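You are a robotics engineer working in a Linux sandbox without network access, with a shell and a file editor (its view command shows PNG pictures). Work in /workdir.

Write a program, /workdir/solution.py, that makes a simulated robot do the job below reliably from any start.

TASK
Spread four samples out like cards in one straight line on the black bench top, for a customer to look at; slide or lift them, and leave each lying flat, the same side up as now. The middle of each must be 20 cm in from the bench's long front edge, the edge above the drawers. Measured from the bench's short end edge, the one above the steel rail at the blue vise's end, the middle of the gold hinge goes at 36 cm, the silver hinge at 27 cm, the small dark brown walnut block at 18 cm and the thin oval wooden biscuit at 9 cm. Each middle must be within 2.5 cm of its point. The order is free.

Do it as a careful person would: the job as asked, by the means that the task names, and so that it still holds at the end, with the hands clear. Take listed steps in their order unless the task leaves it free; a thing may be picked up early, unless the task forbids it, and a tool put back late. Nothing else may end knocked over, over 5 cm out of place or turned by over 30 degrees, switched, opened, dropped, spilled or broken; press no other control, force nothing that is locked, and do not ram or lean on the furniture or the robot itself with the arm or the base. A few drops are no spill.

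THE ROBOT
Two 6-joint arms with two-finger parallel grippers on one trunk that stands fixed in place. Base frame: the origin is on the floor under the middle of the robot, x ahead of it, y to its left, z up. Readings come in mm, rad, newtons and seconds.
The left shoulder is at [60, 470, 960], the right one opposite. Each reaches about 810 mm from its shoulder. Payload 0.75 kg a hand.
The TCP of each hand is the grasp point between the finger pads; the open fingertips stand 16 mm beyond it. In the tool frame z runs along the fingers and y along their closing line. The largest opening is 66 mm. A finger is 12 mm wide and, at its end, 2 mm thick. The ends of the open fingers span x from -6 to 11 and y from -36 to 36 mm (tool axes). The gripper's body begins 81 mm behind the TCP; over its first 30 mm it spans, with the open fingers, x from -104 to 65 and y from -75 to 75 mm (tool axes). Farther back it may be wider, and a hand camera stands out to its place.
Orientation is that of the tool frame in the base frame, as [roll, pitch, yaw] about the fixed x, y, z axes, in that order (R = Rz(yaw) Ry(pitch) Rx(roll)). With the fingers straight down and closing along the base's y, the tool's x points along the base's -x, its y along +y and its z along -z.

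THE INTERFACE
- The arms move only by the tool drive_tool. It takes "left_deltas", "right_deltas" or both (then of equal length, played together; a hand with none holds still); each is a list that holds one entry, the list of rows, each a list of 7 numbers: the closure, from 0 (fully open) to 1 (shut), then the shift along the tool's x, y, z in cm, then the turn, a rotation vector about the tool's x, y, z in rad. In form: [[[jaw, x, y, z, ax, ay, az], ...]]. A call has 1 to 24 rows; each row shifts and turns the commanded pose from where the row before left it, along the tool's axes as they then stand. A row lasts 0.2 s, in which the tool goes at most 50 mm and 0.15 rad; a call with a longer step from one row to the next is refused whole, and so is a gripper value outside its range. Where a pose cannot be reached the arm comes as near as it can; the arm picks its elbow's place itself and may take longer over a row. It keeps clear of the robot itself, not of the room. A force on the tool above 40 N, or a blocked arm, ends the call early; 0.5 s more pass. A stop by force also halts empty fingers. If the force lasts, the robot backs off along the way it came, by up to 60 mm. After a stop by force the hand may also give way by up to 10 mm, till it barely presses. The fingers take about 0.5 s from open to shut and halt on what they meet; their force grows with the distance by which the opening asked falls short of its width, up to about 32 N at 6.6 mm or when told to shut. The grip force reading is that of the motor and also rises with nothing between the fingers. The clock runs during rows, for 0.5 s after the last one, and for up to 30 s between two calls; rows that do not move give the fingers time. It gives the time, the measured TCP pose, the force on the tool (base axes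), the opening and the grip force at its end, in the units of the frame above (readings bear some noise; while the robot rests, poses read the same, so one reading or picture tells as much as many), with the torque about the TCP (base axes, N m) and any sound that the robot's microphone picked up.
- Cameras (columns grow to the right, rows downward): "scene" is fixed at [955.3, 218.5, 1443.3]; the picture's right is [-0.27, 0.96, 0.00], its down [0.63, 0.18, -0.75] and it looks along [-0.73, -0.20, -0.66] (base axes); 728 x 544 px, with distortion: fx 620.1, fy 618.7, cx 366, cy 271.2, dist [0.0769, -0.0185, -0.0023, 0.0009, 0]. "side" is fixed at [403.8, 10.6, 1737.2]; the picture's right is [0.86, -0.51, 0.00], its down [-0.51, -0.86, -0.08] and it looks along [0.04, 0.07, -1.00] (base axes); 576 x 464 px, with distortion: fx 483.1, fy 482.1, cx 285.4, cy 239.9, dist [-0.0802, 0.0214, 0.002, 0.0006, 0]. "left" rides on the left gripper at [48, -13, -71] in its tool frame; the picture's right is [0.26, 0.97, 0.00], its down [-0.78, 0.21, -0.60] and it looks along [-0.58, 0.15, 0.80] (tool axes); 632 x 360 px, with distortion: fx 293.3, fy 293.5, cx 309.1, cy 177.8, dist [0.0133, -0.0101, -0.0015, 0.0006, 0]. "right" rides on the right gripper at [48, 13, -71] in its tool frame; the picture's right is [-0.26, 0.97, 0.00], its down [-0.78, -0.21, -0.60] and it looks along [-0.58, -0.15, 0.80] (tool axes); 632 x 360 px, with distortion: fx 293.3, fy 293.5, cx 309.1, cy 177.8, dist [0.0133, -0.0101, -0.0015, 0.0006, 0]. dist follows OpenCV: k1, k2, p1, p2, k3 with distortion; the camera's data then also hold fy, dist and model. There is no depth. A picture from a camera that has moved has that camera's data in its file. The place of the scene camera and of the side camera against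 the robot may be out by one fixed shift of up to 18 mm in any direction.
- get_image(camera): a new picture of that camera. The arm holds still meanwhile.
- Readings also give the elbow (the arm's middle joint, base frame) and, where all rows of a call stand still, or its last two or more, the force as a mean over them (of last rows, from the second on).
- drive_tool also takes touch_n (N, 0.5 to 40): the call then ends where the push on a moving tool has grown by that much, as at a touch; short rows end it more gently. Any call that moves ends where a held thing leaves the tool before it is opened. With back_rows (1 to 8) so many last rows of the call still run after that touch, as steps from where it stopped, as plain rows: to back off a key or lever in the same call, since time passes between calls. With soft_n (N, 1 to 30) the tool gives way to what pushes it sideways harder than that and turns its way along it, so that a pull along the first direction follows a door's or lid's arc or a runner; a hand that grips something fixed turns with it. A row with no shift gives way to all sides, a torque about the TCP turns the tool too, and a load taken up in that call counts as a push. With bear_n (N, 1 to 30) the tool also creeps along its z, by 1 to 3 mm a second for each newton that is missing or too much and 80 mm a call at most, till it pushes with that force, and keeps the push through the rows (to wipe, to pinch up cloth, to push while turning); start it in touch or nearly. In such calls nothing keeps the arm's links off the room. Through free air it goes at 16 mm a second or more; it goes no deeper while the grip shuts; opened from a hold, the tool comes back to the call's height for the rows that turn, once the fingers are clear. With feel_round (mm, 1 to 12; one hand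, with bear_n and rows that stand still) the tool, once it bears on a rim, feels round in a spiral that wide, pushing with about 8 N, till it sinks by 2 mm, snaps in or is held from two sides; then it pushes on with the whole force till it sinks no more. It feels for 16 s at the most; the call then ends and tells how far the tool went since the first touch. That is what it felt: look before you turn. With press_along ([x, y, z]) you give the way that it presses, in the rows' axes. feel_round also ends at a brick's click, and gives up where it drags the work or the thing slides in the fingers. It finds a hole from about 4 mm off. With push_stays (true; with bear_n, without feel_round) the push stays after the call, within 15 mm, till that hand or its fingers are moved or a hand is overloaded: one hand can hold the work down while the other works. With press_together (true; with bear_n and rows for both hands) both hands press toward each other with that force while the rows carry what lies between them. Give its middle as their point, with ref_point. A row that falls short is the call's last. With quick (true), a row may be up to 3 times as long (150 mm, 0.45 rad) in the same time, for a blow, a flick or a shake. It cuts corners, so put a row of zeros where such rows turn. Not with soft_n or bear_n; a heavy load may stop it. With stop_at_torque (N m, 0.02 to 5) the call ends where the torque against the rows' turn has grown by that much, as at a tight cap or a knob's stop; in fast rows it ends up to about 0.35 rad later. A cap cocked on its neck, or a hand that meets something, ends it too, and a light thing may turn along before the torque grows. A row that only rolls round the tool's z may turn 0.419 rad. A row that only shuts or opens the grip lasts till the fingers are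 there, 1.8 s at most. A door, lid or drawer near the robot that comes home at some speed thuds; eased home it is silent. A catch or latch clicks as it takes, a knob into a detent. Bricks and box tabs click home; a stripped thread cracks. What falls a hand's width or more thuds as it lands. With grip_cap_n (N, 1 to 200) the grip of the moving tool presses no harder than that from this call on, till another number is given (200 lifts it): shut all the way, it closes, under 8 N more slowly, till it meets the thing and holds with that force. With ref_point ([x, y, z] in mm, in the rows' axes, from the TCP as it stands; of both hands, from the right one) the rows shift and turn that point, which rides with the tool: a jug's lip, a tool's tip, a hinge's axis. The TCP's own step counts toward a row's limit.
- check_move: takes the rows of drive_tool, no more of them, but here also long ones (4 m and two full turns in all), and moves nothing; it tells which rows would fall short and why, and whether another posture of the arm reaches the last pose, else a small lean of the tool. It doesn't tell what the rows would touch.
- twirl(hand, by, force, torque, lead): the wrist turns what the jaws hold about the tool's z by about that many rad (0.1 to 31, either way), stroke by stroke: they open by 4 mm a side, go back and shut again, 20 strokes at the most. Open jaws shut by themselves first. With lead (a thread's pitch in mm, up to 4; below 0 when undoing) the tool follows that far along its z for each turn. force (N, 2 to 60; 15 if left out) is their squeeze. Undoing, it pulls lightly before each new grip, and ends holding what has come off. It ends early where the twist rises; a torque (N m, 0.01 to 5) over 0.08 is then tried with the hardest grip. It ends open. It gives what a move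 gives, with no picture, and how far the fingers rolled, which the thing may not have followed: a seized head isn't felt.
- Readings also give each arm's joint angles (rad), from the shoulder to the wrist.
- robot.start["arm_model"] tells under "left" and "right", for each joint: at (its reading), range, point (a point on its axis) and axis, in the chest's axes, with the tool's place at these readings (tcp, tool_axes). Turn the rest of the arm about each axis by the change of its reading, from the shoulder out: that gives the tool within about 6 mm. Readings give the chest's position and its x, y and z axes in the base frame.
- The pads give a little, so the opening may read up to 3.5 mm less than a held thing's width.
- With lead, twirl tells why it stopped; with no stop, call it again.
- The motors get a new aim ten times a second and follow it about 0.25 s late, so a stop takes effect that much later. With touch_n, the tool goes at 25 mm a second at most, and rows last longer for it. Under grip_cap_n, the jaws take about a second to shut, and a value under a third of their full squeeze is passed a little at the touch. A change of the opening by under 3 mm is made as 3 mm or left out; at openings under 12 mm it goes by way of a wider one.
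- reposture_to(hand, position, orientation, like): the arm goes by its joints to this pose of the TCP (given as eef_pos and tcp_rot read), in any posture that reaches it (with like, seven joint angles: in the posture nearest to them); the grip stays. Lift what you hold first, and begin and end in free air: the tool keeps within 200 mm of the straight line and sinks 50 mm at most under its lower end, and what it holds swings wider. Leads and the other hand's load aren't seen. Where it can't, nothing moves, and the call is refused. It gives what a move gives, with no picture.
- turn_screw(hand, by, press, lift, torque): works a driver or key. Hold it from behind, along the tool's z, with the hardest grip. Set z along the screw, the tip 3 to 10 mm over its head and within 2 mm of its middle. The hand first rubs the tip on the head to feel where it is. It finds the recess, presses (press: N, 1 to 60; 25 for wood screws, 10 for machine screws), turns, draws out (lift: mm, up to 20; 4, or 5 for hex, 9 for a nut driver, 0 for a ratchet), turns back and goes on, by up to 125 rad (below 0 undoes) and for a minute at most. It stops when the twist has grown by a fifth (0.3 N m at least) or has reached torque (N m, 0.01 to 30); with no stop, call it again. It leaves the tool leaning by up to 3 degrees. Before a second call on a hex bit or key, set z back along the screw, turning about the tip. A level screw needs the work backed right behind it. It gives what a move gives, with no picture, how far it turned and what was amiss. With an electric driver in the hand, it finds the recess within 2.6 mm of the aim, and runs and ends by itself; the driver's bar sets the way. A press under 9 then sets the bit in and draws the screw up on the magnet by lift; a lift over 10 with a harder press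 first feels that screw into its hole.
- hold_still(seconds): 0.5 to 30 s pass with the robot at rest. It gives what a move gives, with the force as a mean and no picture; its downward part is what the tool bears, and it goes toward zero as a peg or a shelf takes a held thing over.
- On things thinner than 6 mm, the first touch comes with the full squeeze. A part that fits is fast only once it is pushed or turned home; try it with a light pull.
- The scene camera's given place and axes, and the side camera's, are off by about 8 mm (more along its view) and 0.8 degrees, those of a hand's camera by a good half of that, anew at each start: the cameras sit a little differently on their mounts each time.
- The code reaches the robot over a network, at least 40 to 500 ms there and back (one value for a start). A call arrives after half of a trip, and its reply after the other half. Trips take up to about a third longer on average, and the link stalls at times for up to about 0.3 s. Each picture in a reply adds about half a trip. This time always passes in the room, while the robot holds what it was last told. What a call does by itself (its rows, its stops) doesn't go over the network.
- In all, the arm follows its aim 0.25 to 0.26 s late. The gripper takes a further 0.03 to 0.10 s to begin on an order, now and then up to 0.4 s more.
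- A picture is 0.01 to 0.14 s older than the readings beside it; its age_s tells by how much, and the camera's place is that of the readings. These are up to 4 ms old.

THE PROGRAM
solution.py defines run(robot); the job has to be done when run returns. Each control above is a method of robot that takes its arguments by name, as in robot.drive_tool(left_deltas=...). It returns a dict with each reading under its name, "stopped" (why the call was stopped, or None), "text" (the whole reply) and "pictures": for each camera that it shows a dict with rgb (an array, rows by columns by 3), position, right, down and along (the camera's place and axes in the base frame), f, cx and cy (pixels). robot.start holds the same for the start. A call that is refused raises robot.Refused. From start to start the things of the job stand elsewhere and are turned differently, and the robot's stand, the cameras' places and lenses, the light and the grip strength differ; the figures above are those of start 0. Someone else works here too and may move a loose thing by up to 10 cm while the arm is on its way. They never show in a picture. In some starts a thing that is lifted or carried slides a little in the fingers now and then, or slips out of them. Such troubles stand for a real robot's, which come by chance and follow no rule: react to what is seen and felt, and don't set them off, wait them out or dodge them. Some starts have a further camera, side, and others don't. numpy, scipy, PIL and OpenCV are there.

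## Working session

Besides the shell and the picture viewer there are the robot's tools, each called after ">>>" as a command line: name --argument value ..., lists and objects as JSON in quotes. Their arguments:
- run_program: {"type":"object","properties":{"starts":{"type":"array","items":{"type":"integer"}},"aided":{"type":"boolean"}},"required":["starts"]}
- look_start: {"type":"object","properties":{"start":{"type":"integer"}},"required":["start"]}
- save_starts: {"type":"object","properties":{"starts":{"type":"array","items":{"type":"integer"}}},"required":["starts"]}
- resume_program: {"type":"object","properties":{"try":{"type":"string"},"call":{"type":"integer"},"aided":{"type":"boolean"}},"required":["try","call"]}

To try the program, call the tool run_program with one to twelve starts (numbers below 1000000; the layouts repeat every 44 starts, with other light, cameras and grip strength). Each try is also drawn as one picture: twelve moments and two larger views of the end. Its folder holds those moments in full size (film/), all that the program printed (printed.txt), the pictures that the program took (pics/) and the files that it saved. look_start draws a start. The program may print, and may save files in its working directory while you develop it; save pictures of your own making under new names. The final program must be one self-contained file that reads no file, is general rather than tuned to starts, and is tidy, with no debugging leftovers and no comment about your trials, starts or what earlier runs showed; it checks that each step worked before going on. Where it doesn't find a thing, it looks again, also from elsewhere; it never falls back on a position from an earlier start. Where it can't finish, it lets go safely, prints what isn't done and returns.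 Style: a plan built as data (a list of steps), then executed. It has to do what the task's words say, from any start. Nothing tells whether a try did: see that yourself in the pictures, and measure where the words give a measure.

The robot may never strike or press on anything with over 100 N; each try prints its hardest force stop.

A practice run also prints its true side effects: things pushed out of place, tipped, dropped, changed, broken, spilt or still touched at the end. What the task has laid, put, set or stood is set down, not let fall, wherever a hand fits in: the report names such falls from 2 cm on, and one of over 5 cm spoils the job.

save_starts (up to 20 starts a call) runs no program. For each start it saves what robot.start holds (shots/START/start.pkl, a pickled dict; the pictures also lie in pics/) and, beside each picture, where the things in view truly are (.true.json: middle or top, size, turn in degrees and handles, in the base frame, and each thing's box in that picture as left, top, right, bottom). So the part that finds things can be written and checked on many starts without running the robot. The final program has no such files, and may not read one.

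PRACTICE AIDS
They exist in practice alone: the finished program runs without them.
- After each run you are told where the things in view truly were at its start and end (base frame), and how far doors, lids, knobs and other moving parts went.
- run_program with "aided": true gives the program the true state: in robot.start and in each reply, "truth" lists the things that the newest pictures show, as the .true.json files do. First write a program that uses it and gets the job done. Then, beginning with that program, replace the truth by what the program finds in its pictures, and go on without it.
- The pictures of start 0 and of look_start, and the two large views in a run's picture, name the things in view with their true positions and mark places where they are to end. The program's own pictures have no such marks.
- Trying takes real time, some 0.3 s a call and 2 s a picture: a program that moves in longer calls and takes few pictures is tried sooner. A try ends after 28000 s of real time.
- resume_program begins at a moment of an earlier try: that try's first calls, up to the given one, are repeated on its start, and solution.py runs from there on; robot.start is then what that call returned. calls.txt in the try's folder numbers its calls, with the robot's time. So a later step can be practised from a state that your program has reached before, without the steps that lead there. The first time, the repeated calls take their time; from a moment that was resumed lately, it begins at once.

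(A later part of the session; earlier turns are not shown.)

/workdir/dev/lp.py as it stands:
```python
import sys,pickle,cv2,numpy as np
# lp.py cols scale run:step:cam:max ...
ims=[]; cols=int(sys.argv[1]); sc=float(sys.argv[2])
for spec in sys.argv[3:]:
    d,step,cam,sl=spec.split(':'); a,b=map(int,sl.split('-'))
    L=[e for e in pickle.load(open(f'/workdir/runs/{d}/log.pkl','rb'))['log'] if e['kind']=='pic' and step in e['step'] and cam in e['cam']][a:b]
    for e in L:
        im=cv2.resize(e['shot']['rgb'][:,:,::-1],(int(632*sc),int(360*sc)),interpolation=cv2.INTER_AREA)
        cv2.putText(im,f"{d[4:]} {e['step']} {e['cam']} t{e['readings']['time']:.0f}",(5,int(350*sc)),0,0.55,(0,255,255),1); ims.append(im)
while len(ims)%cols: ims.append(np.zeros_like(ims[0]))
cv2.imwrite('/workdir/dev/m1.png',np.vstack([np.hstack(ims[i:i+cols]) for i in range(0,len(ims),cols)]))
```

>>> run_program --starts '[6,9,14,29,34,19,23,35]' --aided true

```text
start 6: the program ran to its end; ended at 164 s after 127 calls; force stops 0; side effects: none; picture: runs/010_start6/film.png
truly, at the start (base frame, mm): hinge middle [590.0, 147.0, 863.0], turned -45.0 degrees; side bench front strip top [831.0, 371.0, 860.0], turned -45.0 degrees; hinge middle [501.0, 78.0, 863.0], turned 45.0 degrees; walnut block middle [421.0, 34.0, 868.0], turned -45.0 degrees; joining biscuit middle [293.0, -54.0, 862.0], turned -45.0 degrees; vise crank middle [579.0, -169.0, 955.0], turned to 3960.0 degrees (shut 0.0, open 6750.0); vise jaw middle [638.0, -228.0, 972.0], slid to 44.0 (shut 0.0, open 75.0)
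truly, at the end (base frame, mm): hinge middle [655.0, 68.0, 863.0], turned -46.0 degrees; side bench front strip top [831.0, 371.0, 860.0], turned -45.0 degrees; hinge middle [588.0, 22.0, 863.0], turned 46.0 degrees; walnut block middle [518.0, -48.0, 868.0], turned -68.0 degrees; joining biscuit middle [451.0, -109.0, 862.0], turned -29.0 degrees; vise crank middle [579.0, -169.0, 955.0], turned to 3960.0 degrees (shut 0.0, open 6750.0); vise jaw middle [638.0, -228.0, 972.0], slid to 44.0 (shut 0.0, open 75.0)
truly, parts that move: vise crank turns from 0 (shut) to 6750 (open) degrees: 3960 at the start, 3960 to 3960 on the way, 3960 at the end; vise jaw slides from 0 (shut) to 75 (open) mm: 44 at the start, 44 to 44 on the way, 44 at the end; right top drawer slides from 0 (shut) to 420 (open) mm: 0 at the start, 0 to 0 on the way, 0 at the end; right middle drawer slides from 0 (shut) to 420 (open) mm: 0 at the start, 0 to 0 on the way, 0 at the end
the walnut block does not lie as expected (74 mm off); planning anew
the fingers do not hold the biscuit; planning anew
the right arm stopped: stopped in row 1 (right hand): the held thing left the tool; the commanded pose is now the measured one; planning anew
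done: the gold hinge lies 2 mm from its point
done: the silver hinge lies 3 mm from its point
done: the biscuit lies 5 mm from its point
done: the walnut block lies 1 mm from its point

start 9: the program ran to its end; ended at 222 s after 183 calls; force stops 1, the hardest at 40 N; side effects: none; picture: runs/010_start9/film.png
truly, at the start (base frame, mm): hinge middle [606.0, 220.0, 863.0], turned -45.0 degrees; side bench front strip top [866.0, 478.0, 860.0], turned -45.0 degrees; hinge middle [517.0, 206.0, 863.0], turned 45.0 degrees; walnut block middle [438.0, 112.0, 868.0], turned -45.0 degrees; joining biscuit middle [375.0, 42.0, 862.0], turned -45.0 degrees; vise crank middle [614.0, -63.0, 955.0], turned to 3960.0 degrees (shut 0.0, open 6750.0); vise jaw middle [674.0, -122.0, 972.0], slid to 44.0 (shut 0.0, open 75.0)
truly, at the end (base frame, mm): hinge middle [691.0, 176.0, 863.0], turned -46.0 degrees; side bench front strip top [866.0, 478.0, 860.0], turned -45.0 degrees; hinge middle [629.0, 132.0, 863.0], turned 31.0 degrees; walnut block middle [555.0, 56.0, 868.0], turned -129.0 degrees; joining biscuit middle [490.0, -6.0, 862.0], turned -45.0 degrees; vise crank middle [614.0, -63.0, 955.0], turned to 3960.0 degrees (shut 0.0, open 6750.0)
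truly, parts that move: vise crank turns from 0 (shut) to 6750 (open) degrees: 3960 at the start, 3960 to 3960 on the way, 3960 at the end; vise jaw slides from 0 (shut) to 75 (open) mm: 44 at the start, 44 to 44 on the way, 44 at the end; right top drawer slides from 0 (shut) to 420 (open) mm: 0 at the start, 0 to 0 on the way, 0 at the end; right middle drawer slides from 0 (shut) to 420 (open) mm: 0 at the start, 0 to 0 on the way, 0 at the end
the left arm stopped: stopped in row 5 (left hand): the force on the tool passed its limit at 40 N (the readings are from after the stop); the commanded pose is now the measured one; planning anew
done: the gold hinge lies 4 mm from its point
done: the silver hinge lies 7 mm from its point
done: the biscuit lies 4 mm from its point
done: the walnut block lies 2 mm from its point

start 14: the program ran to its end; ended at 305 s after 280 calls; force stops 0; side effects: none; picture: runs/010_start14/film.png
truly, at the start (base frame, mm): hinge middle [565.0, 196.0, 863.0], turned -45.0 degrees; side bench front strip top [831.0, 442.0, 860.0], turned -45.0 degrees; hinge middle [506.0, 160.0, 863.0], turned 45.0 degrees; walnut block middle [461.0, 77.0, 868.0], turned -45.0 degrees; joining biscuit middle [358.0, 93.0, 862.0], turned -45.0 degrees; vise crank middle [579.0, -98.0, 955.0], turned to 3960.0 degrees (shut 0.0, open 6750.0); vise jaw middle [638.0, -157.0, 972.0], slid to 44.0 (shut 0.0, open 75.0); pine block middle [693.0, 43.0, 892.0], turned -42.0 degrees
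truly, at the end (base frame, mm): hinge middle [655.0, 141.0, 863.0], turned -46.0 degrees; side bench front strip top [831.0, 442.0, 860.0], turned -45.0 degrees; hinge middle [593.0, 97.0, 863.0], turned 45.0 degrees; walnut block middle [519.0, 21.0, 868.0], turned -61.0 degrees; joining biscuit middle [457.0, -41.0, 862.0], turned -43.0 degrees; vise crank middle [579.0, -98.0, 955.0], turned to 3960.0 degrees (shut 0.0, open 6750.0); vise jaw middle [638.0, -157.0, 972.0], slid to 44.0 (shut 0.0, open 75.0)
truly, parts that move: vise crank turns from 0 (shut) to 6750 (open) degrees: 3960 at the start, 3960 to 3960 on the way, 3960 at the end; vise jaw slides from 0 (shut) to 75 (open) mm: 44 at the start, 44 to 44 on the way, 44 at the end; right top drawer slides from 0 (shut) to 420 (open) mm: 0 at the start, 0 to 0 on the way, 0 at the end; right middle drawer slides from 0 (shut) to 420 (open) mm: 0 at the start, 0 to 0 on the way, 0 at the end
the gold hinge is not to be seen; planning anew
the gold hinge is not to be seen; planning anew
the gold hinge is not to be seen; planning anew
the gold hinge is not to be seen; planning anew
the gold hinge has turned up; planning anew
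NOT DONE: the gold hinge was not found
done: the silver hinge lies 3 mm from its point
done: the biscuit lies 3 mm from its point
done: the walnut block lies 2 mm from its point

start 29: the program ran to its end; ended at 177 s after 123 calls; force stops 0; side effects: none; picture: runs/010_start29/film.png
truly, at the start (base frame, mm): hinge middle [510.0, 172.0, 863.0], turned -45.0 degrees; side bench front strip top [795.0, 478.0, 860.0], turned -45.0 degrees; hinge middle [418.0, 134.0, 863.0], turned 45.0 degrees; walnut block middle [434.0, -7.0, 868.0], turned -45.0 degrees; joining biscuit middle [353.0, -32.0, 862.0], turned -45.0 degrees; vise crank middle [544.0, -63.0, 955.0], turned to 3960.0 degrees (shut 0.0, open 6750.0); vise jaw middle [603.0, -122.0, 972.0], slid to 44.0 (shut 0.0, open 75.0); pine block middle [658.0, 78.0, 892.0], turned -42.0 degrees; shop rag middle [447.0, -263.0, 685.0], its own corners [[343.0, -171.0, 616.0], [529.0, -365.0, 616.0], [546.0, -343.0, 618.0], [360.0, -167.0, 619.0]], 13% lying open; glue tray middle [742.0, -7.0, 866.0], turned -45.0 degrees
truly, at the end (base frame, mm): hinge middle [622.0, 170.0, 863.0], turned -45.0 degrees; side bench front strip top [795.0, 478.0, 860.0], turned -45.0 degrees; hinge middle [555.0, 126.0, 863.0], turned 46.0 degrees; walnut block middle [488.0, 55.0, 868.0], turned -61.0 degrees; joining biscuit middle [421.0, -13.0, 862.0], turned -45.0 degrees; vise crank middle [544.0, -63.0, 955.0], turned to 3960.0 degrees (shut 0.0, open 6750.0); vise jaw middle [603.0, -122.0, 972.0], slid to 44.0 (shut 0.0, open 75.0); pine block middle [658.0, 78.0, 892.0], turned -42.0 degrees
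truly, parts that move: vise crank turns from 0 (shut) to 6750 (open) degrees: 3960 at the start, 3960 to 3960 on the way, 3960 at the end; vise jaw slides from 0 (shut) to 75 (open) mm: 44 at the start, 44 to 44 on the way, 44 at the end; right top drawer slides from 0 (shut) to 420 (open) mm: 0 at the start, 0 to 0 on the way, 0 at the end
done: the gold hinge lies 5 mm from its point
done: the silver hinge lies 4 mm from its point
done: the biscuit lies 4 mm from its point
done: the walnut block lies 3 mm from its point

start 34: the program ran to its end; ended at 203 s after 156 calls; force stops 0; side effects: none; picture: runs/010_start34/film.png
truly, at the start (base frame, mm): hinge middle [640.0, 244.0, 863.0], turned -45.0 degrees; side bench front strip top [866.0, 478.0, 860.0], turned -45.0 degrees; hinge middle [524.0, 228.0, 863.0], turned 45.0 degrees; walnut block middle [464.0, 26.0, 868.0], turned -45.0 degrees; joining biscuit middle [322.0, 62.0, 862.0], turned -45.0 degrees; vise crank middle [614.0, -63.0, 955.0], turned to 3960.0 degrees (shut 0.0, open 6750.0); vise jaw middle [674.0, -122.0, 972.0], slid to 44.0 (shut 0.0, open 75.0); shop rag middle [518.0, -263.0, 685.0], its own corners [[414.0, -171.0, 616.0], [599.0, -365.0, 616.0], [616.0, -343.0, 618.0], [431.0, -167.0, 619.0]], 13% lying open; pine block middle [728.0, 78.0, 892.0], turned -42.0 degrees
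truly, at the end (base frame, mm): hinge middle [690.0, 175.0, 863.0], turned -46.0 degrees; side bench front strip top [866.0, 478.0, 860.0], turned -45.0 degrees; hinge middle [626.0, 131.0, 863.0], turned 45.0 degrees; walnut block middle [554.0, 57.0, 868.0], turned -43.0 degrees; joining biscuit middle [493.0, -6.0, 862.0], turned -36.0 degrees; vise crank middle [614.0, -63.0, 955.0], turned to 3960.0 degrees (shut 0.0, open 6750.0)
truly, parts that move: vise crank turns from 0 (shut) to 6750 (open) degrees: 3960 at the start, 3960 to 3960 on the way, 3960 at the end; vise jaw slides from 0 (shut) to 75 (open) mm: 44 at the start, 44 to 44 on the way, 44 at the end; right top drawer slides from 0 (shut) to 420 (open) mm: 0 at the start, 0 to 0 on the way, 0 at the end; right middle drawer slides from 0 (shut) to 420 (open) mm: 0 at the start, 0 to 0 on the way, 0 at the end
the left arm stopped: stopped in row 7 (left hand): the held thing left the tool; the commanded pose is now the measured one; planning anew
done: the gold hinge lies 2 mm from its point
done: the silver hinge lies 3 mm from its point
done: the biscuit lies 6 mm from its point
done: the walnut block lies 4 mm from its point

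start 19: the program ran to its end; ended at 409 s after 334 calls; force stops 0; side effects: none; picture: runs/010_start19/film.png
truly, at the start (base frame, mm): hinge middle [583.0, 222.0, 863.0], turned -45.0 degrees; side bench front strip top [831.0, 442.0, 860.0], turned -45.0 degrees; hinge middle [476.0, 175.0, 863.0], turned 45.0 degrees; walnut block middle [341.0, 105.0, 868.0], turned -45.0 degrees; joining biscuit middle [291.0, 46.0, 862.0], turned -45.0 degrees; vise crank middle [579.0, -98.0, 955.0], turned to 3960.0 degrees (shut 0.0, open 6750.0); vise jaw middle [638.0, -157.0, 972.0], slid to 44.0 (shut 0.0, open 75.0)
truly, at the end (base frame, mm): hinge middle [657.0, 142.0, 863.0], turned -45.0 degrees; side bench front strip top [831.0, 442.0, 860.0], turned -45.0 degrees; hinge middle [591.0, 86.0, 863.0], turned 18.0 degrees; walnut block middle [341.0, 105.0, 868.0], turned -45.0 degrees; joining biscuit middle [291.0, 46.0, 862.0], turned -45.0 degrees; vise crank middle [579.0, -98.0, 955.0], turned to 3960.0 degrees (shut 0.0, open 6750.0); vise jaw middle [638.0, -157.0, 972.0], slid to 44.0 (shut 0.0, open 75.0)
truly, parts that move: vise crank turns from 0 (shut) to 6750 (open) degrees: 3960 at the start, 3960 to 3960 on the way, 3960 at the end; vise jaw slides from 0 (shut) to 75 (open) mm: 44 at the start, 44 to 44 on the way, 44 at the end; right top drawer slides from 0 (shut) to 420 (open) mm: 0 at the start, 0 to 0 on the way, 0 at the end; right middle drawer slides from 0 (shut) to 420 (open) mm: 0 at the start, 0 to 0 on the way, 0 at the end
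the silver hinge does not lie as expected (59 mm off); planning anew
the walnut block is not to be seen; planning anew
the walnut block is not to be seen; planning anew
the walnut block is not to be seen; planning anew
the walnut block is not to be seen; planning anew
the walnut block is not to be seen; planning anew
the walnut block is not to be seen; planning anew
the walnut block is not to be seen; planning anew
the walnut block is not to be seen; planning anew
the walnut block is not to be seen; planning anew
the walnut block is not to be seen; planning anew
the walnut block is not to be seen; planning anew
the walnut block is not to be seen; planning anew
the walnut block is not to be seen; planning anew
the walnut block is not to be seen; planning anew
done: the gold hinge lies 6 mm from its point
done: the silver hinge lies 3 mm from its point
NOT DONE: the biscuit lies 183 mm from its point
NOT DONE: the walnut block lies 196 mm from its point

start 23: the program ran to its end; ended at 237 s after 176 calls; force stops 0; side effects: none; picture: runs/010_start23/film.png
truly, at the start (base frame, mm): hinge middle [638.0, 145.0, 863.0], turned -45.0 degrees; side bench front strip top [866.0, 407.0, 860.0], turned -45.0 degrees; hinge middle [548.0, 105.0, 863.0], turned 45.0 degrees; walnut block middle [470.0, -12.0, 868.0], turned -45.0 degrees; joining biscuit middle [308.0, -13.0, 862.0], turned -45.0 degrees; vise crank middle [615.0, -133.0, 955.0], turned to 3960.0 degrees (shut 0.0, open 6750.0); vise jaw middle [674.0, -193.0, 972.0], slid to 44.0 (shut 0.0, open 75.0); pine block middle [728.0, 7.0, 892.0], turned -42.0 degrees
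truly, at the end (base frame, mm): hinge middle [691.0, 108.0, 863.0], turned -45.0 degrees; side bench front strip top [866.0, 407.0, 860.0], turned -45.0 degrees; hinge middle [624.0, 56.0, 863.0], turned 45.0 degrees; walnut block middle [553.0, -13.0, 868.0], turned -60.0 degrees; joining biscuit middle [484.0, -76.0, 862.0], turned -158.0 degrees; vise crank middle [615.0, -133.0, 955.0], turned to 3960.0 degrees (shut 0.0, open 6750.0); vise jaw middle [674.0, -193.0, 972.0], slid to 44.0 (shut 0.0, open 75.0)
truly, parts that move: vise crank turns from 0 (shut) to 6750 (open) degrees: 3960 at the start, 3960 to 3960 on the way, 3960 at the end; vise jaw slides from 0 (shut) to 75 (open) mm: 44 at the start, 44 to 44 on the way, 44 at the end; right top drawer slides from 0 (shut) to 420 (open) mm: 0 at the start, 0 to 0 on the way, 0 at the end; right cleat screw slides from 0 (shut) to 24 (open) mm: -0 at the start, -0 to -0 on the way, -0 at the end
done: the gold hinge lies 7 mm from its point
done: the silver hinge lies 3 mm from its point
done: the biscuit lies 4 mm from its point
done: the walnut block lies 3 mm from its point

start 35: the program ran to its end; ended at 355 s after 284 calls; force stops 0; side effects: none; picture: runs/010_start35/film.png
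truly, at the start (base frame, mm): hinge middle [567.0, 122.0, 863.0], turned -45.0 degrees; side bench front strip top [831.0, 371.0, 860.0], turned -45.0 degrees; hinge middle [467.0, 79.0, 863.0], turned 45.0 degrees; walnut block middle [458.0, -88.0, 868.0], turned -45.0 degrees; joining biscuit middle [329.0, -50.0, 862.0], turned -45.0 degrees; vise crank middle [579.0, -169.0, 955.0], turned to 3960.0 degrees (shut 0.0, open 6750.0); vise jaw middle [638.0, -228.0, 972.0], slid to 44.0 (shut 0.0, open 75.0)
truly, at the end (base frame, mm): hinge middle [639.0, 57.0, 863.0], turned -69.0 degrees; side bench front strip top [831.0, 371.0, 860.0], turned -45.0 degrees; hinge middle [591.0, 23.0, 863.0], turned 45.0 degrees; walnut block middle [521.0, -51.0, 868.0], turned -68.0 degrees; joining biscuit middle [456.0, -112.0, 862.0], turned -29.0 degrees; vise crank middle [579.0, -169.0, 955.0], turned to 3960.0 degrees (shut 0.0, open 6750.0); vise jaw middle [638.0, -228.0, 972.0], slid to 44.0 (shut 0.0, open 75.0)
truly, parts that move: vise crank turns from 0 (shut) to 6750 (open) degrees: 3960 at the start, 3960 to 3960 on the way, 3960 at the end; vise jaw slides from 0 (shut) to 75 (open) mm: 44 at the start, 44 to 44 on the way, 44 at the end; right top drawer slides from 0 (shut) to 420 (open) mm: 0 at the start, 0 to 0 on the way, 0 at the end; right middle drawer slides from 0 (shut) to 420 (open) mm: 0 at the start, 0 to 0 on the way, 0 at the end
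the gold hinge is not to be seen; planning anew
the gold hinge does not lie as expected (29 mm off); planning anew
the gold hinge does not lie as expected (30 mm off); planning anew
the gold hinge does not lie as expected (30 mm off); planning anew
the gold hinge does not lie as expected (30 mm off); planning anew
the gold hinge does not lie as expected (30 mm off); planning anew
the gold hinge does not lie as expected (30 mm off); planning anew
the gold hinge does not lie as expected (16 mm off); planning anew
done: the gold hinge lies 15 mm from its point
done: the silver hinge lies 4 mm from its point
done: the biscuit lies 2 mm from its point
done: the walnut block lies 3 mm from its point
```

```bash
cd /workdir && grep FINAL runs/010_*/trace.txt | cut -c6-; for s in 14 35 19; do echo == $s; grep -E 'SEEN|^view|SETBACK|^survey' runs/010_start$s/trace.txt | cut -c1-150 | head -24; done; python dev/lp.py 3 0.8 010_start14:check::0-3 010_start35:check::0-3 010_start19:confirm::9-12
```

```text
010_start14/trace.txt:FINAL g(3.1,-0.0) yaw -46 s(4.4,0.7) yaw 45 w(1.8,2.1) yaw -61 b(4.2,2.1) yaw -43 [1, 1, 1, 1] calls 280 mounts [-1.   2.   2.5] [ 1.5 -7.  -2.5]
010_start19/trace.txt:FINAL g(5.0,0.7) yaw -45 s(-3.3,1.0) yaw 18 w(-64.6,-183.1) yaw -45 b(-51.7,-176.8) yaw -45 [2, 1] calls 334 mounts [-6.5 -1.   5. ] [ 1.5 -6.  -0.5]
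010_start23/trace.txt:FINAL g(5.0,-1.3) yaw -45 s(-2.7,1.6) yaw 45 w(1.8,0.2) yaw -60 b(-1.5,-4.0) yaw -158 [1, 1, 1, 2] calls 176 mounts [ 1.  -0.5 -6. ] [-9.  -2.5  6. ]
010_start29/trace.txt:FINAL g(0.0,6.1) yaw -45 s(-2.0,3.6) yaw 46 w(4.0,6.2) yaw -61 b(-1.5,6.9) yaw -45 [1, 1, 1, 1] calls 123 mounts [-0.5 -2.5 -3. ] [ 4.5 -2.  -6. ]
010_start34/trace.txt:FINAL g(1.9,0.7) yaw -46 s(1.8,0.0) yaw 45 w(2.0,1.4) yaw -43 b(4.4,2.8) yaw -36 [1, 1, 1, 2] calls 156 mounts [  7.5   0.  -11. ] [-3. -3.  5.]
010_start35/trace.txt:FINAL g(-12.4,-0.8) yaw -69 s(0.7,1.6) yaw 45 w(2.3,4.5) yaw -68 b(3.2,1.6) yaw -29 [7, 2, 1, 1] calls 284 mounts [2. 5. 1.] [-4.  4.  8.]
010_start6/trace.txt:FINAL g(1.5,1.6) yaw -46 s(-2.2,0.5) yaw 46 w(2.3,0.2) yaw -68 b(1.8,-4.0) yaw -29 [1, 1, 1, 1] calls 127 mounts [-6.5  1.5 -0.5] [ 4.5 -5.   2.5]
010_start9/trace.txt:FINAL g(3.3,0.7) yaw -46 s(5.0,-1.8) yaw 31 w(2.0,2.8) yaw -129 b(2.2,0.7) yaw -45 [1, 2, 1, 2] calls 183 mounts [-0.5  0.5 -3. ] [ 6.  -1.   1.5]
== 14
survey
 SEEN[siscleleleririri] s(256,94,135)e(-2,-0) b(118,33,135)e(-1,-4) w(177,120,45)e(-3,-1)
 SEEN[lerilerilerileriscsi] g(336,97,45)e(-2,-1) s(256,94,135)e(-2,-0) b(118,33,135)e(-1,-4) w(177,120,45)e(-3,-1)
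view gold hinge left hd -28 ln 36 turn 0 path [[360.0, 200.0]]
 SEEN[leriscsi] s(256,94,135)e(-2,-0) b(118,33,135)e(-1,-4) w(177,120,45)e(-3,-1)
SETBACK confirm the gold hinge is not to be seen
survey
 SEEN[lerilerileriscsi] g(336,97,45)e(-2,-1) s(256,94,135)e(-2,-0) b(118,36,135)e(-1,-1) w(177,120,45)e(-3,-1)
view gold hinge left hd -28 ln 36 turn 0 path [[360.0, 200.0]]
 SEEN[leriscsi] s(256,94,135)e(-2,-0) b(118,36,135)e(-1,-1) w(177,120,45)e(-3,-1)
SETBACK confirm the gold hinge is not to be seen
survey
 SEEN[lerilerileriscsi] g(336,97,45)e(-2,-1) s(256,94,135)e(-2,-0) b(118,36,135)e(-1,-1) w(177,120,45)e(-3,-1)
view gold hinge left hd -28 ln 36 turn 0 path [[360.0, 200.0]]
 SEEN[leriscsi] s(256,94,135)e(-2,-0) b(118,36,135)e(-1,-1) w(177,120,45)e(-3,-1)
SETBACK confirm the gold hinge is not to be seen
survey
 SEEN[lerilerileriscsi] s(256,94,135)e(-2,-0) b(118,36,135)e(-1,-1) w(177,120,45)e(-3,-1)
 SEEN[lerilerilerileriscsi] g(336,97,45)e(-2,-1) s(256,94,135)e(-2,-0) b(118,33,135)e(-1,-4) w(177,120,45)e(-3,-1)
view gold hinge left hd -28 ln 36 turn 0 path [[360.0, 200.0]]
 SEEN[leriscsi] g(336,97,45)e(-2,-1) s(256,94,135)e(-2,-0) b(118,36,135)e(-1,-1) w(177,120,45)e(-3,-1)
 SEEN[leriscsi] s(256,92,135)e(-2,-3) b(118,33,135)e(-1,-4) w(177,120,45)e(-3,-1)
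SETBACK check the gold hinge is not to be seen
survey
== 35
survey
 SEEN[siscririleleleri] g(334,99,45)e(-3,-2) s(220,73,135)e(-3,-2) b(46,66,135)e(-2,-2) w(108,182,45)e(-4,-5)
view gold hinge left hd -33 ln 39 turn 0 path [[360.0, 200.0]]
 SEEN[leriscsi] g(334,99,45)e(-3,-2) s(220,73,135)e(-3,-2) b(46,66,135)e(-2,-2) w(108,182,45)e(-4,-5)
 SEEN[leriscsi] s(218,71,135)e(-4,-3) b(46,66,135)e(-2,-2) w(109,180,45)e(-2,-6)
SETBACK check the gold hinge is not to be seen
survey
 SEEN[lerilerileriscsi] g(324,206,15)e(-3,-2) s(220,73,135)e(-3,-2) b(46,66,135)e(-2,-2) w(108,182,45)e(-4,-5)
view gold hinge left hd -36 ln 45 turn 0 path [[360.0, 200.0]]
 SEEN[leriscsi] g(324,206,15)e(-3,-2) s(220,70,135)e(-3,-5) b(46,66,135)e(-2,-2) w(108,182,45)e(-4,-5)
 SEEN[leriscsi] g(331,198,15)e(-2,-3) s(218,71,135)e(-4,-3) b(46,66,135)e(-2,-2) w(108,182,45)e(-4,-5)
SETBACK check the gold hinge does not lie as expected (29 mm off)
view gold hinge left hd -36 ln 45 turn 0 path [[360.0, 200.0]]
 SEEN[leriscsi] g(331,198,15)e(-2,-3) s(220,70,135)e(-3,-5) b(46,66,135)e(-2,-2) w(108,182,45)e(-4,-5)
 SEEN[leriscsi] g(330,197,20)e(-4,-2) s(218,71,135)e(-4,-3) b(46,66,135)e(-2,-2) w(108,182,45)e(-4,-5)
SETBACK check the gold hinge does not lie as expected (30 mm off)
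view gold hinge left hd -36 ln 45 turn 0 path [[360.0, 200.0]]
 SEEN[leriscsi] g(330,197,20)e(-4,-2) s(218,71,135)e(-4,-3) b(46,66,135)e(-2,-2) w(108,182,45)e(-4,-5)
 SEEN[leriscsi] g(330,197,20)e(-4,-2) s(218,71,135)e(-4,-3) b(46,66,135)e(-2,-2) w(109,180,45)e(-2,-6)
SETBACK check the gold hinge does not lie as expected (30 mm off)
view gold hinge left hd -36 ln 45 turn 0 path [[360.0, 200.0]]
 SEEN[leriscsi] g(330,197,20)e(-4,-2) s(218,71,135)e(-4,-3) b(46,66,135)e(-2,-2) w(108,182,45)e(-4,-5)
 SEEN[leriscsi] g(330,197,20)e(-4,-2) s(220,73,135)e(-3,-2) b(46,66,135)e(-2,-2) w(111,182,45)e(-1,-5)
SETBACK check the gold hinge does not lie as expected (30 mm off)
== 19
survey
 SEEN[scsirilerileleri] g(370,92,45)e(1,0) s(246,62,135)e(-1,-1) b(39,24,135)e(0,1) w(114,15,45)e(-2,-2)
view silver hinge left hd -39 ln 36 turn 0 path [[270.0, 200.0]]
 SEEN[leriscsi] g(370,92,45)e(1,0) s(246,62,135)e(-1,-1)
 SEEN[leriscsi] g(370,92,45)e(1,0) s(216,223,110)e(-1,-1) b(39,21,135)e(0,-2)
SETBACK check the silver hinge does not lie as expected (59 mm off)
view gold hinge left hd -27 ln 36 turn 0 path [[360.0, 200.0]]
 SEEN[leriscsi] g(370,92,45)e(1,0) s(216,223,110)e(-1,-1)
 SEEN[leriscsi] g(365,201,45)e(-0,0) s(216,223,110)e(-1,-1) b(39,21,135)e(0,-2)
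view silver hinge left hd -40 ln 36 turn 0 path [[270.0, 200.0]]
 SEEN[leriscsi] g(365,201,45)e(-0,0) s(216,223,110)e(-1,-1) b(39,24,135)e(0,1)
 SEEN[leriscsi] g(365,201,45)e(-0,0) s(267,201,110)e(0,0) b(37,23,135)e(-1,-1)
view walnut block left hd 225 ln 36 turn 82 path [[180.0, 200.0]]
 SEEN[leriscsi] g(365,201,45)e(-0,0) s(266,200,110)e(-1,-1) b(125,24,45)e(87,1)
SETBACK confirm the walnut block is not to be seen
survey
 SEEN[lerilerileriscsi] g(365,201,45)e(-0,0) s(267,201,110)e(0,0) b(39,24,135)e(0,1) w(115,17,45)e(-0,-0)
view walnut block left hd 225 ln 36 turn 82 path [[180.0, 200.0]]
 SEEN[leriscsi] g(365,201,45)e(-0,0) s(267,201,110)e(0,0) b(109,22,45)e(71,-1)
SETBACK confirm the walnut block is not to be seen
survey
 SEEN[lerilerileriscsi] g(365,201,45)e(-0,0) s(267,201,110)e(0,0) b(39,24,135)e(0,1) w(114,15,45)e(-2,-2)
view walnut block left hd 225 ln 36 turn 82 path [[180.0, 200.0]]
 SEEN[leriscsi] g(365,201,45)e(-0,0) s(266,200,110)e(-1,-1) b(111,24,50)e(73,0)
```

View /workdir/dev/m1.png

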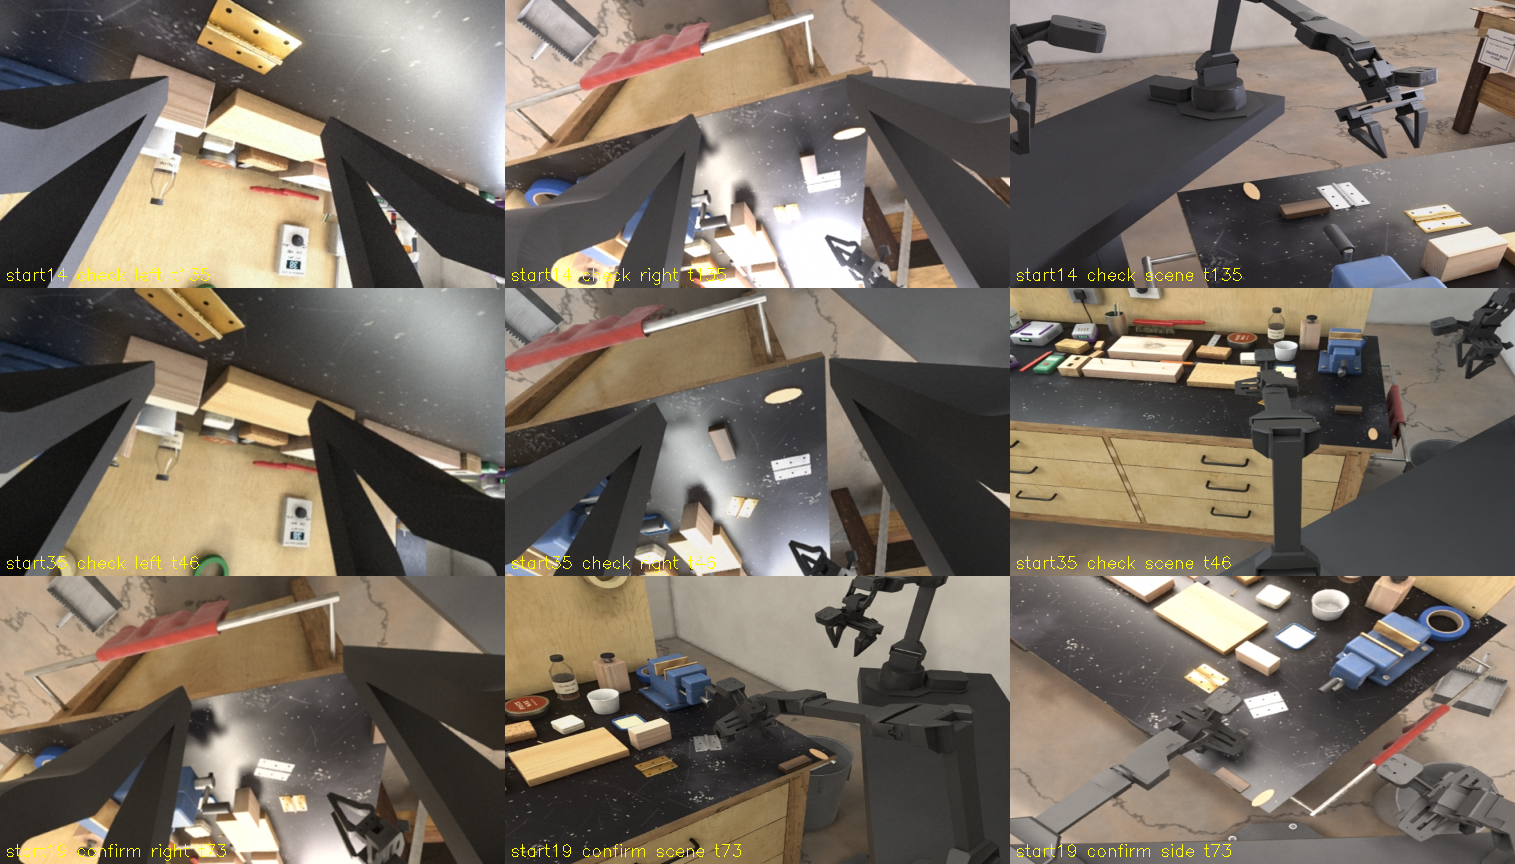

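```bash
cd /workdir && f(){ awk -v pat="$2" '$0 ~ "^touch_down.*" pat {p=1} /^check/{p=0} p' runs/010_start$1/trace.txt | sed -e 's/ gap.*|/ |/' | grep -v '^[a-z]' | awk '/ B /{if(prev!="")print prev; print; prev=""; after=1; next} after{print; after=0; print "--"; next} {prev=$0}' | grep -v '^$'; }; echo == 35; f 35 gold | head -36; echo == 19; f 19 silver; echo == 9; f 9 silver; grep -B6 -A8 STOP runs/010_start9/trace.txt | cut -c1-150
```

```text
== 35
  #22 t34 l d(-0,-3,-18) tip(333.5,81.6,4.9) hd -33.2 ln 39.6 lvl 0.1 F 6 | T(329.2,176.9,3,-50)
  #23 t36 l d(0,0,0) B tip(333.8,83.1,1.0) hd -33.3 ln 39.9 lvl 0.1 F 12 | T(329.2,176.9,3,-50)
  #24 t39 l d(0,0,0) B tip(333.9,83.2,1.0) hd -33.3 ln 39.9 lvl 0.1 F 12 | T(329.2,176.9,3,-50)
  #25 t42 l d(26,100,-0) B tip(357.3,182.8,1.7) hd -33.5 ln 39.9 lvl 0.2 F 30 | T(327.0,207.6,3,-75)
  #26 t43 l d(0,2,46) tip(357.6,183.3,4.4) hd -33.2 ln 39.8 lvl -0.1 F 9 | T(327.2,207.7,3,-76)
--
  #55 t76 l d(-0,-0,-4) tip(313.5,219.1,3.0) hd -35.6 ln 45.2 lvl 0.4 F 12 | T(327.2,207.7,3,-76)
  #56 t78 l d(0,0,0) B tip(314.4,221.6,3.0) hd -35.8 ln 46.0 lvl 0.3 F 12 | T(327.2,207.7,3,-76)
  #57 t79 l d(35,-8,-0) B tip(342.8,217.8,3.9) hd -36.3 ln 46.6 lvl 0.2 F 26 | T(330.5,204.1,3,-75)
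  #58 t80 l d(0,2,44) tip(345.7,213.3,4.7) hd -35.8 ln 46.1 lvl 0.2 F 32 | T(332.9,201.0,3,-73)
--
  #74 t98 l d(-0,-0,-3) tip(324.1,210.7,4.4) hd -35.1 ln 45.3 lvl 0.3 F 22 | T(332.9,201.0,3,-73)
  #75 t100 l d(0,0,0) B tip(324.4,213.8,4.3) hd -35.1 ln 46.2 lvl 0.3 F 10 | T(332.9,201.0,3,-73)
  #76 t102 l d(28,-2,-0) B tip(348.2,213.6,5.1) hd -35.6 ln 46.5 lvl 0.3 F 23 | T(332.7,200.9,3,-72)
  #77 t103 l d(0,2,43) tip(348.3,211.9,5.5) hd -35.5 ln 46.1 lvl 0.2 F 7 | T(333.4,200.2,3,-72)
--
  #92 t120 l d(-0,-2,-16) tip(324.2,210.4,4.4) hd -34.9 ln 45.4 lvl 0.4 F 15 | T(334.1,199.5,3,-72)
  #93 t122 l d(0,0,0) B tip(324.7,214.6,4.5) hd -35.2 ln 46.9 lvl 0.3 F 9 | T(334.1,199.5,3,-72)
  #94 t123 l d(29,-1,-0) B tip(351.3,213.7,5.2) hd -35.2 ln 47.0 lvl 0.3 F 22 | T(334.1,199.5,3,-72)
  #95 t125 l d(0,2,43) tip(351.2,213.0,5.9) hd -35.2 ln 46.8 lvl 0.1 F 27 | T(334.1,199.5,3,-72)
--
  #110 t142 l d(-0,-2,-16) tip(322.9,212.1,4.8) hd -35.1 ln 45.7 lvl 0.4 F 25 | T(334.1,199.5,3,-72)
  #111 t144 l d(0,0,0) B tip(323.4,215.8,4.8) hd -35.1 ln 46.9 lvl 0.4 F 11 | T(334.1,199.5,3,-72)
  #112 t145 l d(30,-1,-0) B tip(350.6,214.6,5.7) hd -35.3 ln 47.1 lvl 0.3 F 23 | T(334.1,199.5,3,-72)
  #113 t146 l d(0,2,42) tip(349.5,214.6,6.0) hd -35.2 ln 46.9 lvl -0.1 F 25 | T(334.1,199.5,3,-72)
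--
  #128 t164 l d(-0,-2,-16) tip(324.0,211.3,4.7) hd -35.2 ln 45.5 lvl 0.4 F 21 | T(334.1,199.5,3,-72)
  #129 t166 l d(0,0,0) B tip(324.7,215.6,4.6) hd -35.3 ln 47.0 lvl 0.2 F 11 | T(334.1,199.5,3,-72)
  #130 t167 l d(29,-1,-0) B tip(351.3,213.8,5.3) hd -35.3 ln 47.1 lvl 0.3 F 23 | T(334.1,199.5,3,-72)
  #131 t168 l d(0,2,43) tip(350.5,213.9,5.9) hd -35.4 ln 46.8 lvl 0.1 F 12 | T(334.1,199.5,3,-72)
--
  #146 t185 l d(-0,-2,-16) tip(323.5,212.3,4.6) hd -35.2 ln 45.7 lvl 0.3 F 25 | T(334.1,199.5,3,-72)
  #147 t187 l d(0,0,0) B tip(323.8,215.9,4.5) hd -35.3 ln 46.9 lvl 0.2 F 11 | T(334.1,199.5,3,-72)
  #148 t189 l d(30,-1,-0) B tip(351.4,215.3,5.3) hd -35.5 ln 47.0 lvl 0.2 F 23 | T(334.1,199.5,3,-72)
  #149 t190 l d(0,2,43) tip(350.7,215.1,5.7) hd -35.6 ln 46.9 lvl -0.1 F 27 | T(334.1,199.5,3,-72)
--
== 19
  #22 t35 l d(-0,-3,-17) tip(228.8,63.3,4.3) hd -38.6 ln 37.0 lvl -0.0 F 9 | T(193.0,85.2,3,19)
  #23 t37 l d(0,0,0) B tip(229.2,65.5,4.2) hd -38.6 ln 37.6 lvl 0.1 F 11 | T(193.7,87.3,3,19)
  #24 t41 l d(25,135,-0) B tip(250.6,202.3,3.8) hd -38.7 ln 38.1 lvl -0.1 F 20 | T(217.2,223.6,4,18)
  #25 t42 l d(0,2,44) tip(250.8,202.6,5.5) hd -38.8 ln 38.0 lvl 0.0 F 24 | T(216.5,224.3,3,18)
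--
  #58 t81 l d(-0,-1,-5) tip(201.5,216.1,4.0) hd -40.6 ln 36.8 lvl -0.1 F 16 | T(216.5,224.3,3,18)
  #59 t84 l d(0,0,0) B tip(201.7,218.5,4.0) hd -40.6 ln 37.4 lvl -0.2 F 10 | T(217.2,226.4,3,18)
  #60 t85 l d(54,-26,0) B tip(248.2,197.0,4.0) hd -41.1 ln 37.7 lvl -0.5 F 21 | T(261.7,204.5,3,18)
  #61 t87 l d(0,2,44) tip(254.8,192.9,11.4) hd -40.7 ln 37.9 lvl -0.2 F 17 | T(266.7,201.0,3,18)
--
== 9
  #40 t53 l d(-1,-3,-19) tip(227.7,67.7,3.5) hd -33.5 ln 36.4 lvl -0.2 F 15 | T(340.1,93.5,3,31)
  #41 t55 l d(0,0,0) B tip(228.1,70.4,1.9) hd -33.5 ln 37.0 lvl -0.1 F 14 | T(340.1,93.5,3,31)
  #42 t57 l d(23,129,-0) B tip(231.4,91.1,2.0) hd -33.4 ln 36.8 lvl -0.4 F 13 | T(340.1,93.5,3,31) STOP stopped in row 5 (left hand): the force on the tool passed its limit at 40 N (the readings are from after the stop); the commanded pose is now the measured one
SETBACK drag the left arm stopped: stopped in row 5 (left hand): the force on the tool passed its limit at 40 N (the readings are from after the stop); the commanded pose is now the measured one
--
  #57 t73 l d(1,-3,-19) tip(45.2,84.7,2.3) hd -45.2 ln 36.7 lvl -0.2 F 10 | T(44.9,85.5,2,-45)
  #58 t75 l d(0,0,0) B tip(45.3,86.8,0.9) hd -45.1 ln 37.2 lvl -0.2 F 15 | T(44.9,85.5,2,-45)
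  #59 t78 l d(0,0,0) tip(43.6,88.0,0.7) hd -45.3 ln 37.6 lvl -0.3 F 8 | T(47.0,86.2,2,-45)
--
  #69 t88 l d(0,-1,-11) tip(91.4,200.4,1.2) hd -44.8 ln 35.9 lvl -0.1 F 24 | T(92.2,197.9,3,-45)
  #70 t91 l d(0,0,0) B tip(91.1,203.6,0.6) hd -45.0 ln 36.6 lvl 0.0 F 12 | T(92.2,200.7,2,-45)
  #71 t93 l d(0,0,0) tip(84.1,203.5,0.6) hd -45.5 ln 36.8 lvl -0.2 F 16 | T(92.2,200.7,2,-45)
--
  #119 t150 l d(-1,-2,-18) tip(355.9,98.5,4.3) hd -26.7 ln 39.5 lvl -0.3 F 18 | T(340.1,93.5,3,31)
  #120 t152 l d(0,0,0) B tip(357.2,101.3,3.8) hd -26.6 ln 40.3 lvl -0.2 F 18 | T(341.5,96.3,3,31)
  #121 t154 l d(-56,8,-0) B tip(311.4,113.4,4.6) hd -26.1 ln 41.2 lvl -0.0 F 21 | T(297.6,107.7,3,31)
  #122 t157 l d(-15,95,-0) B tip(290.4,204.5,4.9) hd -26.6 ln 40.9 lvl -0.1 F 24 | T(275.7,198.9,3,31)
  #123 t158 l d(0,2,43) tip(288.2,203.7,5.6) hd -26.6 ln 40.7 lvl -0.1 F 20 | T(275.0,198.2,3,31)
--
touch_down silver hinge
  #38 t50 l d(4,71,-54) tip(226.7,31.7,51.2) hd -34.0 ln 38.7 lvl 0.5 F 14 gap 0.0 gf 21.3 | T(247.7,69.9,3,45)
  #39 t52 l d(3,37,-31) tip(228.4,67.5,21.5) hd -33.8 ln 38.2 lvl 0.1 F 14 gap 0.0 gf 21.2 | T(340.1,93.5,3,31)
  #40 t53 l d(-1,-3,-19) tip(227.7,67.7,3.5) hd -33.5 ln 36.4 lvl -0.2 F 15 gap 0.0 gf 21.2 | T(340.1,93.5,3,31)
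  #41 t55 l d(0,0,0) B tip(228.1,70.4,1.9) hd -33.5 ln 37.0 lvl -0.1 F 14 gap 0.0 gf 21.0 | T(340.1,93.5,3,31)
drag silver hinge
  #42 t57 l d(23,129,-0) B tip(231.4,91.1,2.0) hd -33.4 ln 36.8 lvl -0.4 F 13 gap 0.4 gf 0.5 | T(340.1,93.5,3,31) STOP stopped in row 5 (left hand): t
SETBACK drag the left arm stopped: stopped in row 5 (left hand): the force on the tool passed its limit at 40 N (the readings are from after the stop)
  #43 t58 l d(0,2,46) tip(233.1,93.6,35.3) hd -33.2 ln 40.4 lvl -0.0 F 19 gap 0.0 gf 0.0 | T(340.1,93.5,3,31)
  #44 t59 l d(0,1,13) tip(233.6,94.5,46.0) hd -33.0 ln 41.5 lvl 0.1 F 13 gap 0.0 gf 0.2 | T(340.1,93.5,3,31)
  #45 t61 l d(-21,-104,50) tip(210.6,-9.4,99.9) hd -34.1 ln 37.9 lvl -0.2 F 18 gap 65.9 gf 0.0 | T(340.1,93.5,3,31)
 SEEN[leriscsi] g(364,200,45)e(0,-1) s(340,94,120)e(-0,1) b(45,86,135)e(1,0) w(139,80,45)e(-0,-1)
view biscuit left hd 315 ln 36 turn 0 path [[90.0, 200.0]]
  #50 t66 l d(-164,-27,-9) tip(48.3,-23.9,97.3) hd -45.0 ln 37.6 lvl -0.2 F 13 gap 65.9 gf 0.0
confirm biscuit
```

```bash
cd /workdir && f(){ awk -v pat="$2" '$0 ~ "^touch_down.*" pat {p=1} /^check/{p=0} p' runs/010_start$1/trace.txt | sed -e 's/ gap.*|/ |/' | grep -v '^[a-z]' | awk '/ B /{if(prev!="")print prev; print; prev=""; after=1; next} after{print; after=0; print "--"; next} {prev=$0}' | grep -v '^$'; }; echo == 35; f 35 silver;  for s in 6 14 23 29 34; do echo == $s; f $s hinge; done
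```

```text
== 35
  #195 t247 l d(0,-3,-18) tip(200.5,70.8,2.8) hd -44.3 ln 42.0 lvl 0.0 F 13 | T(222.6,74.4,3,45)
  #196 t249 l d(0,0,0) B tip(200.8,74.2,2.7) hd -44.6 ln 42.9 lvl 0.1 F 12 | T(222.6,77.2,3,45)
  #197 t253 l d(20,119,-0) B tip(219.6,193.7,3.4) hd -44.6 ln 43.5 lvl -0.1 F 22 | T(242.4,195.0,3,47)
  #198 t254 l d(30,5,-0) B tip(244.1,200.1,4.3) hd -45.0 ln 43.6 lvl -0.2 F 23 | T(266.4,201.9,3,46)
  #199 t255 l d(0,2,44) tip(248.2,199.1,5.3) hd -44.7 ln 43.3 lvl -0.4 F 19 | T(270.7,201.6,3,45)
--
== 6
  #22 t35 l d(-1,-2,-18) tip(370.5,80.4,4.0) hd -31.9 ln 42.4 lvl -0.1 F 13 | T(371.1,99.8,3,-45)
  #23 t37 l d(0,0,0) B tip(371.7,84.0,3.8) hd -31.8 ln 43.6 lvl -0.1 F 11 | T(371.8,103.3,3,-45)
  #24 t40 l d(-12,98,0) B tip(363.8,182.5,3.8) hd -32.1 ln 44.0 lvl 0.0 F 24 | T(362.2,200.9,3,-46)
  #25 t41 l d(0,2,44) tip(361.4,182.7,3.6) hd -32.1 ln 43.9 lvl 0.0 F 26 | T(361.5,201.6,3,-46)
--
  #40 t58 l d(-0,-2,-17) tip(229.0,96.0,3.8) hd -43.6 ln 42.4 lvl 0.1 F 17 | T(245.9,99.1,3,45)
  #41 t60 l d(0,0,0) B tip(228.9,99.6,3.5) hd -43.6 ln 43.4 lvl 0.1 F 13 | T(246.6,102.6,3,45)
  #42 t61 l d(9,3,0) B tip(232.2,102.0,3.7) hd -43.9 ln 43.6 lvl 0.0 F 16 | T(250.2,104.8,3,45)
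  #43 t64 l d(15,95,0) B tip(250.7,198.7,3.4) hd -43.5 ln 44.1 lvl 0.1 F 24 | T(267.8,200.5,3,46)
  #44 t65 l d(0,2,45) tip(250.5,198.5,3.7) hd -43.6 ln 43.8 lvl -0.2 F 26 | T(267.8,200.5,3,46)
--
== 14
  #115 t125 l d(-1,-2,-17) tip(338.2,77.6,4.0) hd -28.0 ln 36.5 lvl 0.1 F 10 | T(338.1,97.4,3,-45)
  #116 t127 l d(0,0,0) B tip(339.4,82.8,2.4) hd -28.0 ln 37.9 lvl 0.1 F 10 | T(339.5,101.7,3,-45)
  #117 t130 l d(24,98,-0) B tip(362.5,179.7,2.2) hd -27.9 ln 37.9 lvl -0.1 F 22 | T(363.1,198.5,3,-46)
  #118 t132 l d(1,2,46) tip(361.7,180.6,8.0) hd -28.1 ln 38.0 lvl 0.1 F 21 | T(363.1,200.0,3,-46)
--
  #170 t182 l d(-0,-3,-19) tip(238.1,94.1,3.5) hd -38.2 ln 36.5 lvl -0.1 F 14 | T(257.4,94.7,3,45)
  #171 t184 l d(0,0,0) B tip(238.2,97.6,3.5) hd -38.2 ln 37.4 lvl -0.0 F 12 | T(258.1,98.2,3,45)
  #172 t185 l d(15,7,-0) B tip(247.6,104.4,3.0) hd -38.7 ln 37.7 lvl -0.2 F 17 | T(266.6,105.3,3,45)
  #173 t188 l d(1,95,-0) B tip(254.1,199.8,3.3) hd -38.2 ln 37.8 lvl -0.0 F 22 | T(274.4,200.7,3,45)
  #174 t189 l d(0,2,45) tip(253.9,199.7,7.0) hd -38.1 ln 37.8 lvl 0.2 F 12 | T(274.4,200.7,3,45)
--
== 23
  #24 t36 l d(-0,-0,-3) tip(354.1,116.8,5.3) hd -29.1 ln 42.4 lvl -0.0 F 14 | T(354.4,135.8,3,-45)
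  #25 t39 l d(0,0,0) B tip(354.4,118.4,5.0) hd -29.2 ln 42.8 lvl 0.0 F 14 | T(355.1,136.5,3,-45)
  #26 t41 l d(6,63,-0) B tip(364.1,180.5,4.9) hd -29.0 ln 43.1 lvl 0.1 F 24 | T(365.0,198.7,3,-45)
  #27 t42 l d(0,2,43) tip(362.2,180.1,6.6) hd -28.7 ln 43.0 lvl 0.1 F 29 | T(365.0,198.7,3,-45)
--
  #44 t61 l d(-0,-0,-3) tip(228.5,116.0,5.1) hd -39.4 ln 42.4 lvl 0.3 F 18 | T(247.5,115.4,3,45)
  #45 t64 l d(0,0,0) B tip(228.5,117.0,5.0) hd -39.4 ln 42.5 lvl 0.3 F 13 | T(247.5,116.8,3,45)
  #46 t66 l d(22,85,-0) B tip(247.5,202.5,5.0) hd -39.5 ln 42.8 lvl 0.2 F 24 | T(267.3,201.6,3,45)
  #47 t67 l d(0,2,43) tip(249.4,201.5,5.5) hd -39.4 ln 42.7 lvl 0.0 F 18 | T(267.3,201.6,3,45)
--
== 29
  #22 t36 l d(-1,-3,-17) tip(280.6,106.1,4.3) hd -44.5 ln 30.9 lvl 0.3 F 14 | T(282.2,125.5,3,-45)
  #23 t38 l d(0,0,0) B tip(281.4,110.0,4.4) hd -44.4 ln 32.0 lvl 0.4 F 10 | T(283.7,129.7,3,-45)
  #24 t42 l d(81,74,-0) B tip(357.0,186.9,5.0) hd -44.7 ln 32.3 lvl 0.2 F 22 | T(358.6,206.1,3,-45)
  #25 t43 l d(1,2,43) tip(360.5,186.4,9.8) hd -44.7 ln 32.5 lvl 0.6 F 12 | T(360.0,206.1,3,-45)
--
  #39 t60 l d(-0,-3,-18) tip(158.3,99.8,3.8) hd -56.1 ln 33.6 lvl -0.2 F 14 | T(177.5,101.5,3,45)
  #40 t63 l d(0,0,0) B tip(158.1,102.8,3.7) hd -56.1 ln 34.3 lvl -0.2 F 11 | T(176.8,103.6,3,45)
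  #41 t66 l d(95,99,-0) B tip(247.9,202.5,4.5) hd -56.1 ln 35.0 lvl -0.4 F 21 | T(266.6,203.6,3,46)
  #42 t68 l d(0,2,44) tip(252.8,203.1,14.1) hd -56.2 ln 35.6 lvl 0.4 F 19 | T(268.0,203.6,3,46)
--
== 34
  #22 t33 l d(-1,-2,-18) tip(374.9,99.2,3.3) hd -22.0 ln 39.7 lvl -0.1 F 16 | T(375.1,116.5,3,-45)
  #23 t36 l d(0,0,0) B tip(376.1,101.8,3.2) hd -21.9 ln 40.4 lvl -0.1 F 13 | T(376.5,119.3,3,-45)
  #24 t38 l d(-18,81,0) B tip(363.3,181.6,3.5) hd -21.7 ln 40.7 lvl 0.1 F 21 | T(362.6,200.0,3,-46)
  #25 t40 l d(1,2,45) tip(359.8,182.3,4.7) hd -21.7 ln 40.7 lvl 0.3 F 16 | T(361.9,200.7,3,-46)
--
  #40 t55 l d(-0,-0,-3) tip(249.2,59.9,3.9) hd -32.1 ln 36.4 lvl -0.2 F 7 | T(268.2,59.3,3,45)
  #41 t58 l d(0,0,0) B tip(249.4,61.4,3.7) hd -32.1 ln 36.8 lvl -0.3 F 13 | T(268.2,60.7,3,45)
  #42 t61 l d(1,139,0) B tip(253.7,200.1,3.9) hd -32.0 ln 37.1 lvl -0.2 F 21 | T(271.8,200.0,3,45)
  #43 t63 l d(0,2,44) tip(252.5,198.3,9.5) hd -31.7 ln 37.3 lvl -0.2 F 23 | T(271.8,200.0,3,45)
--
```

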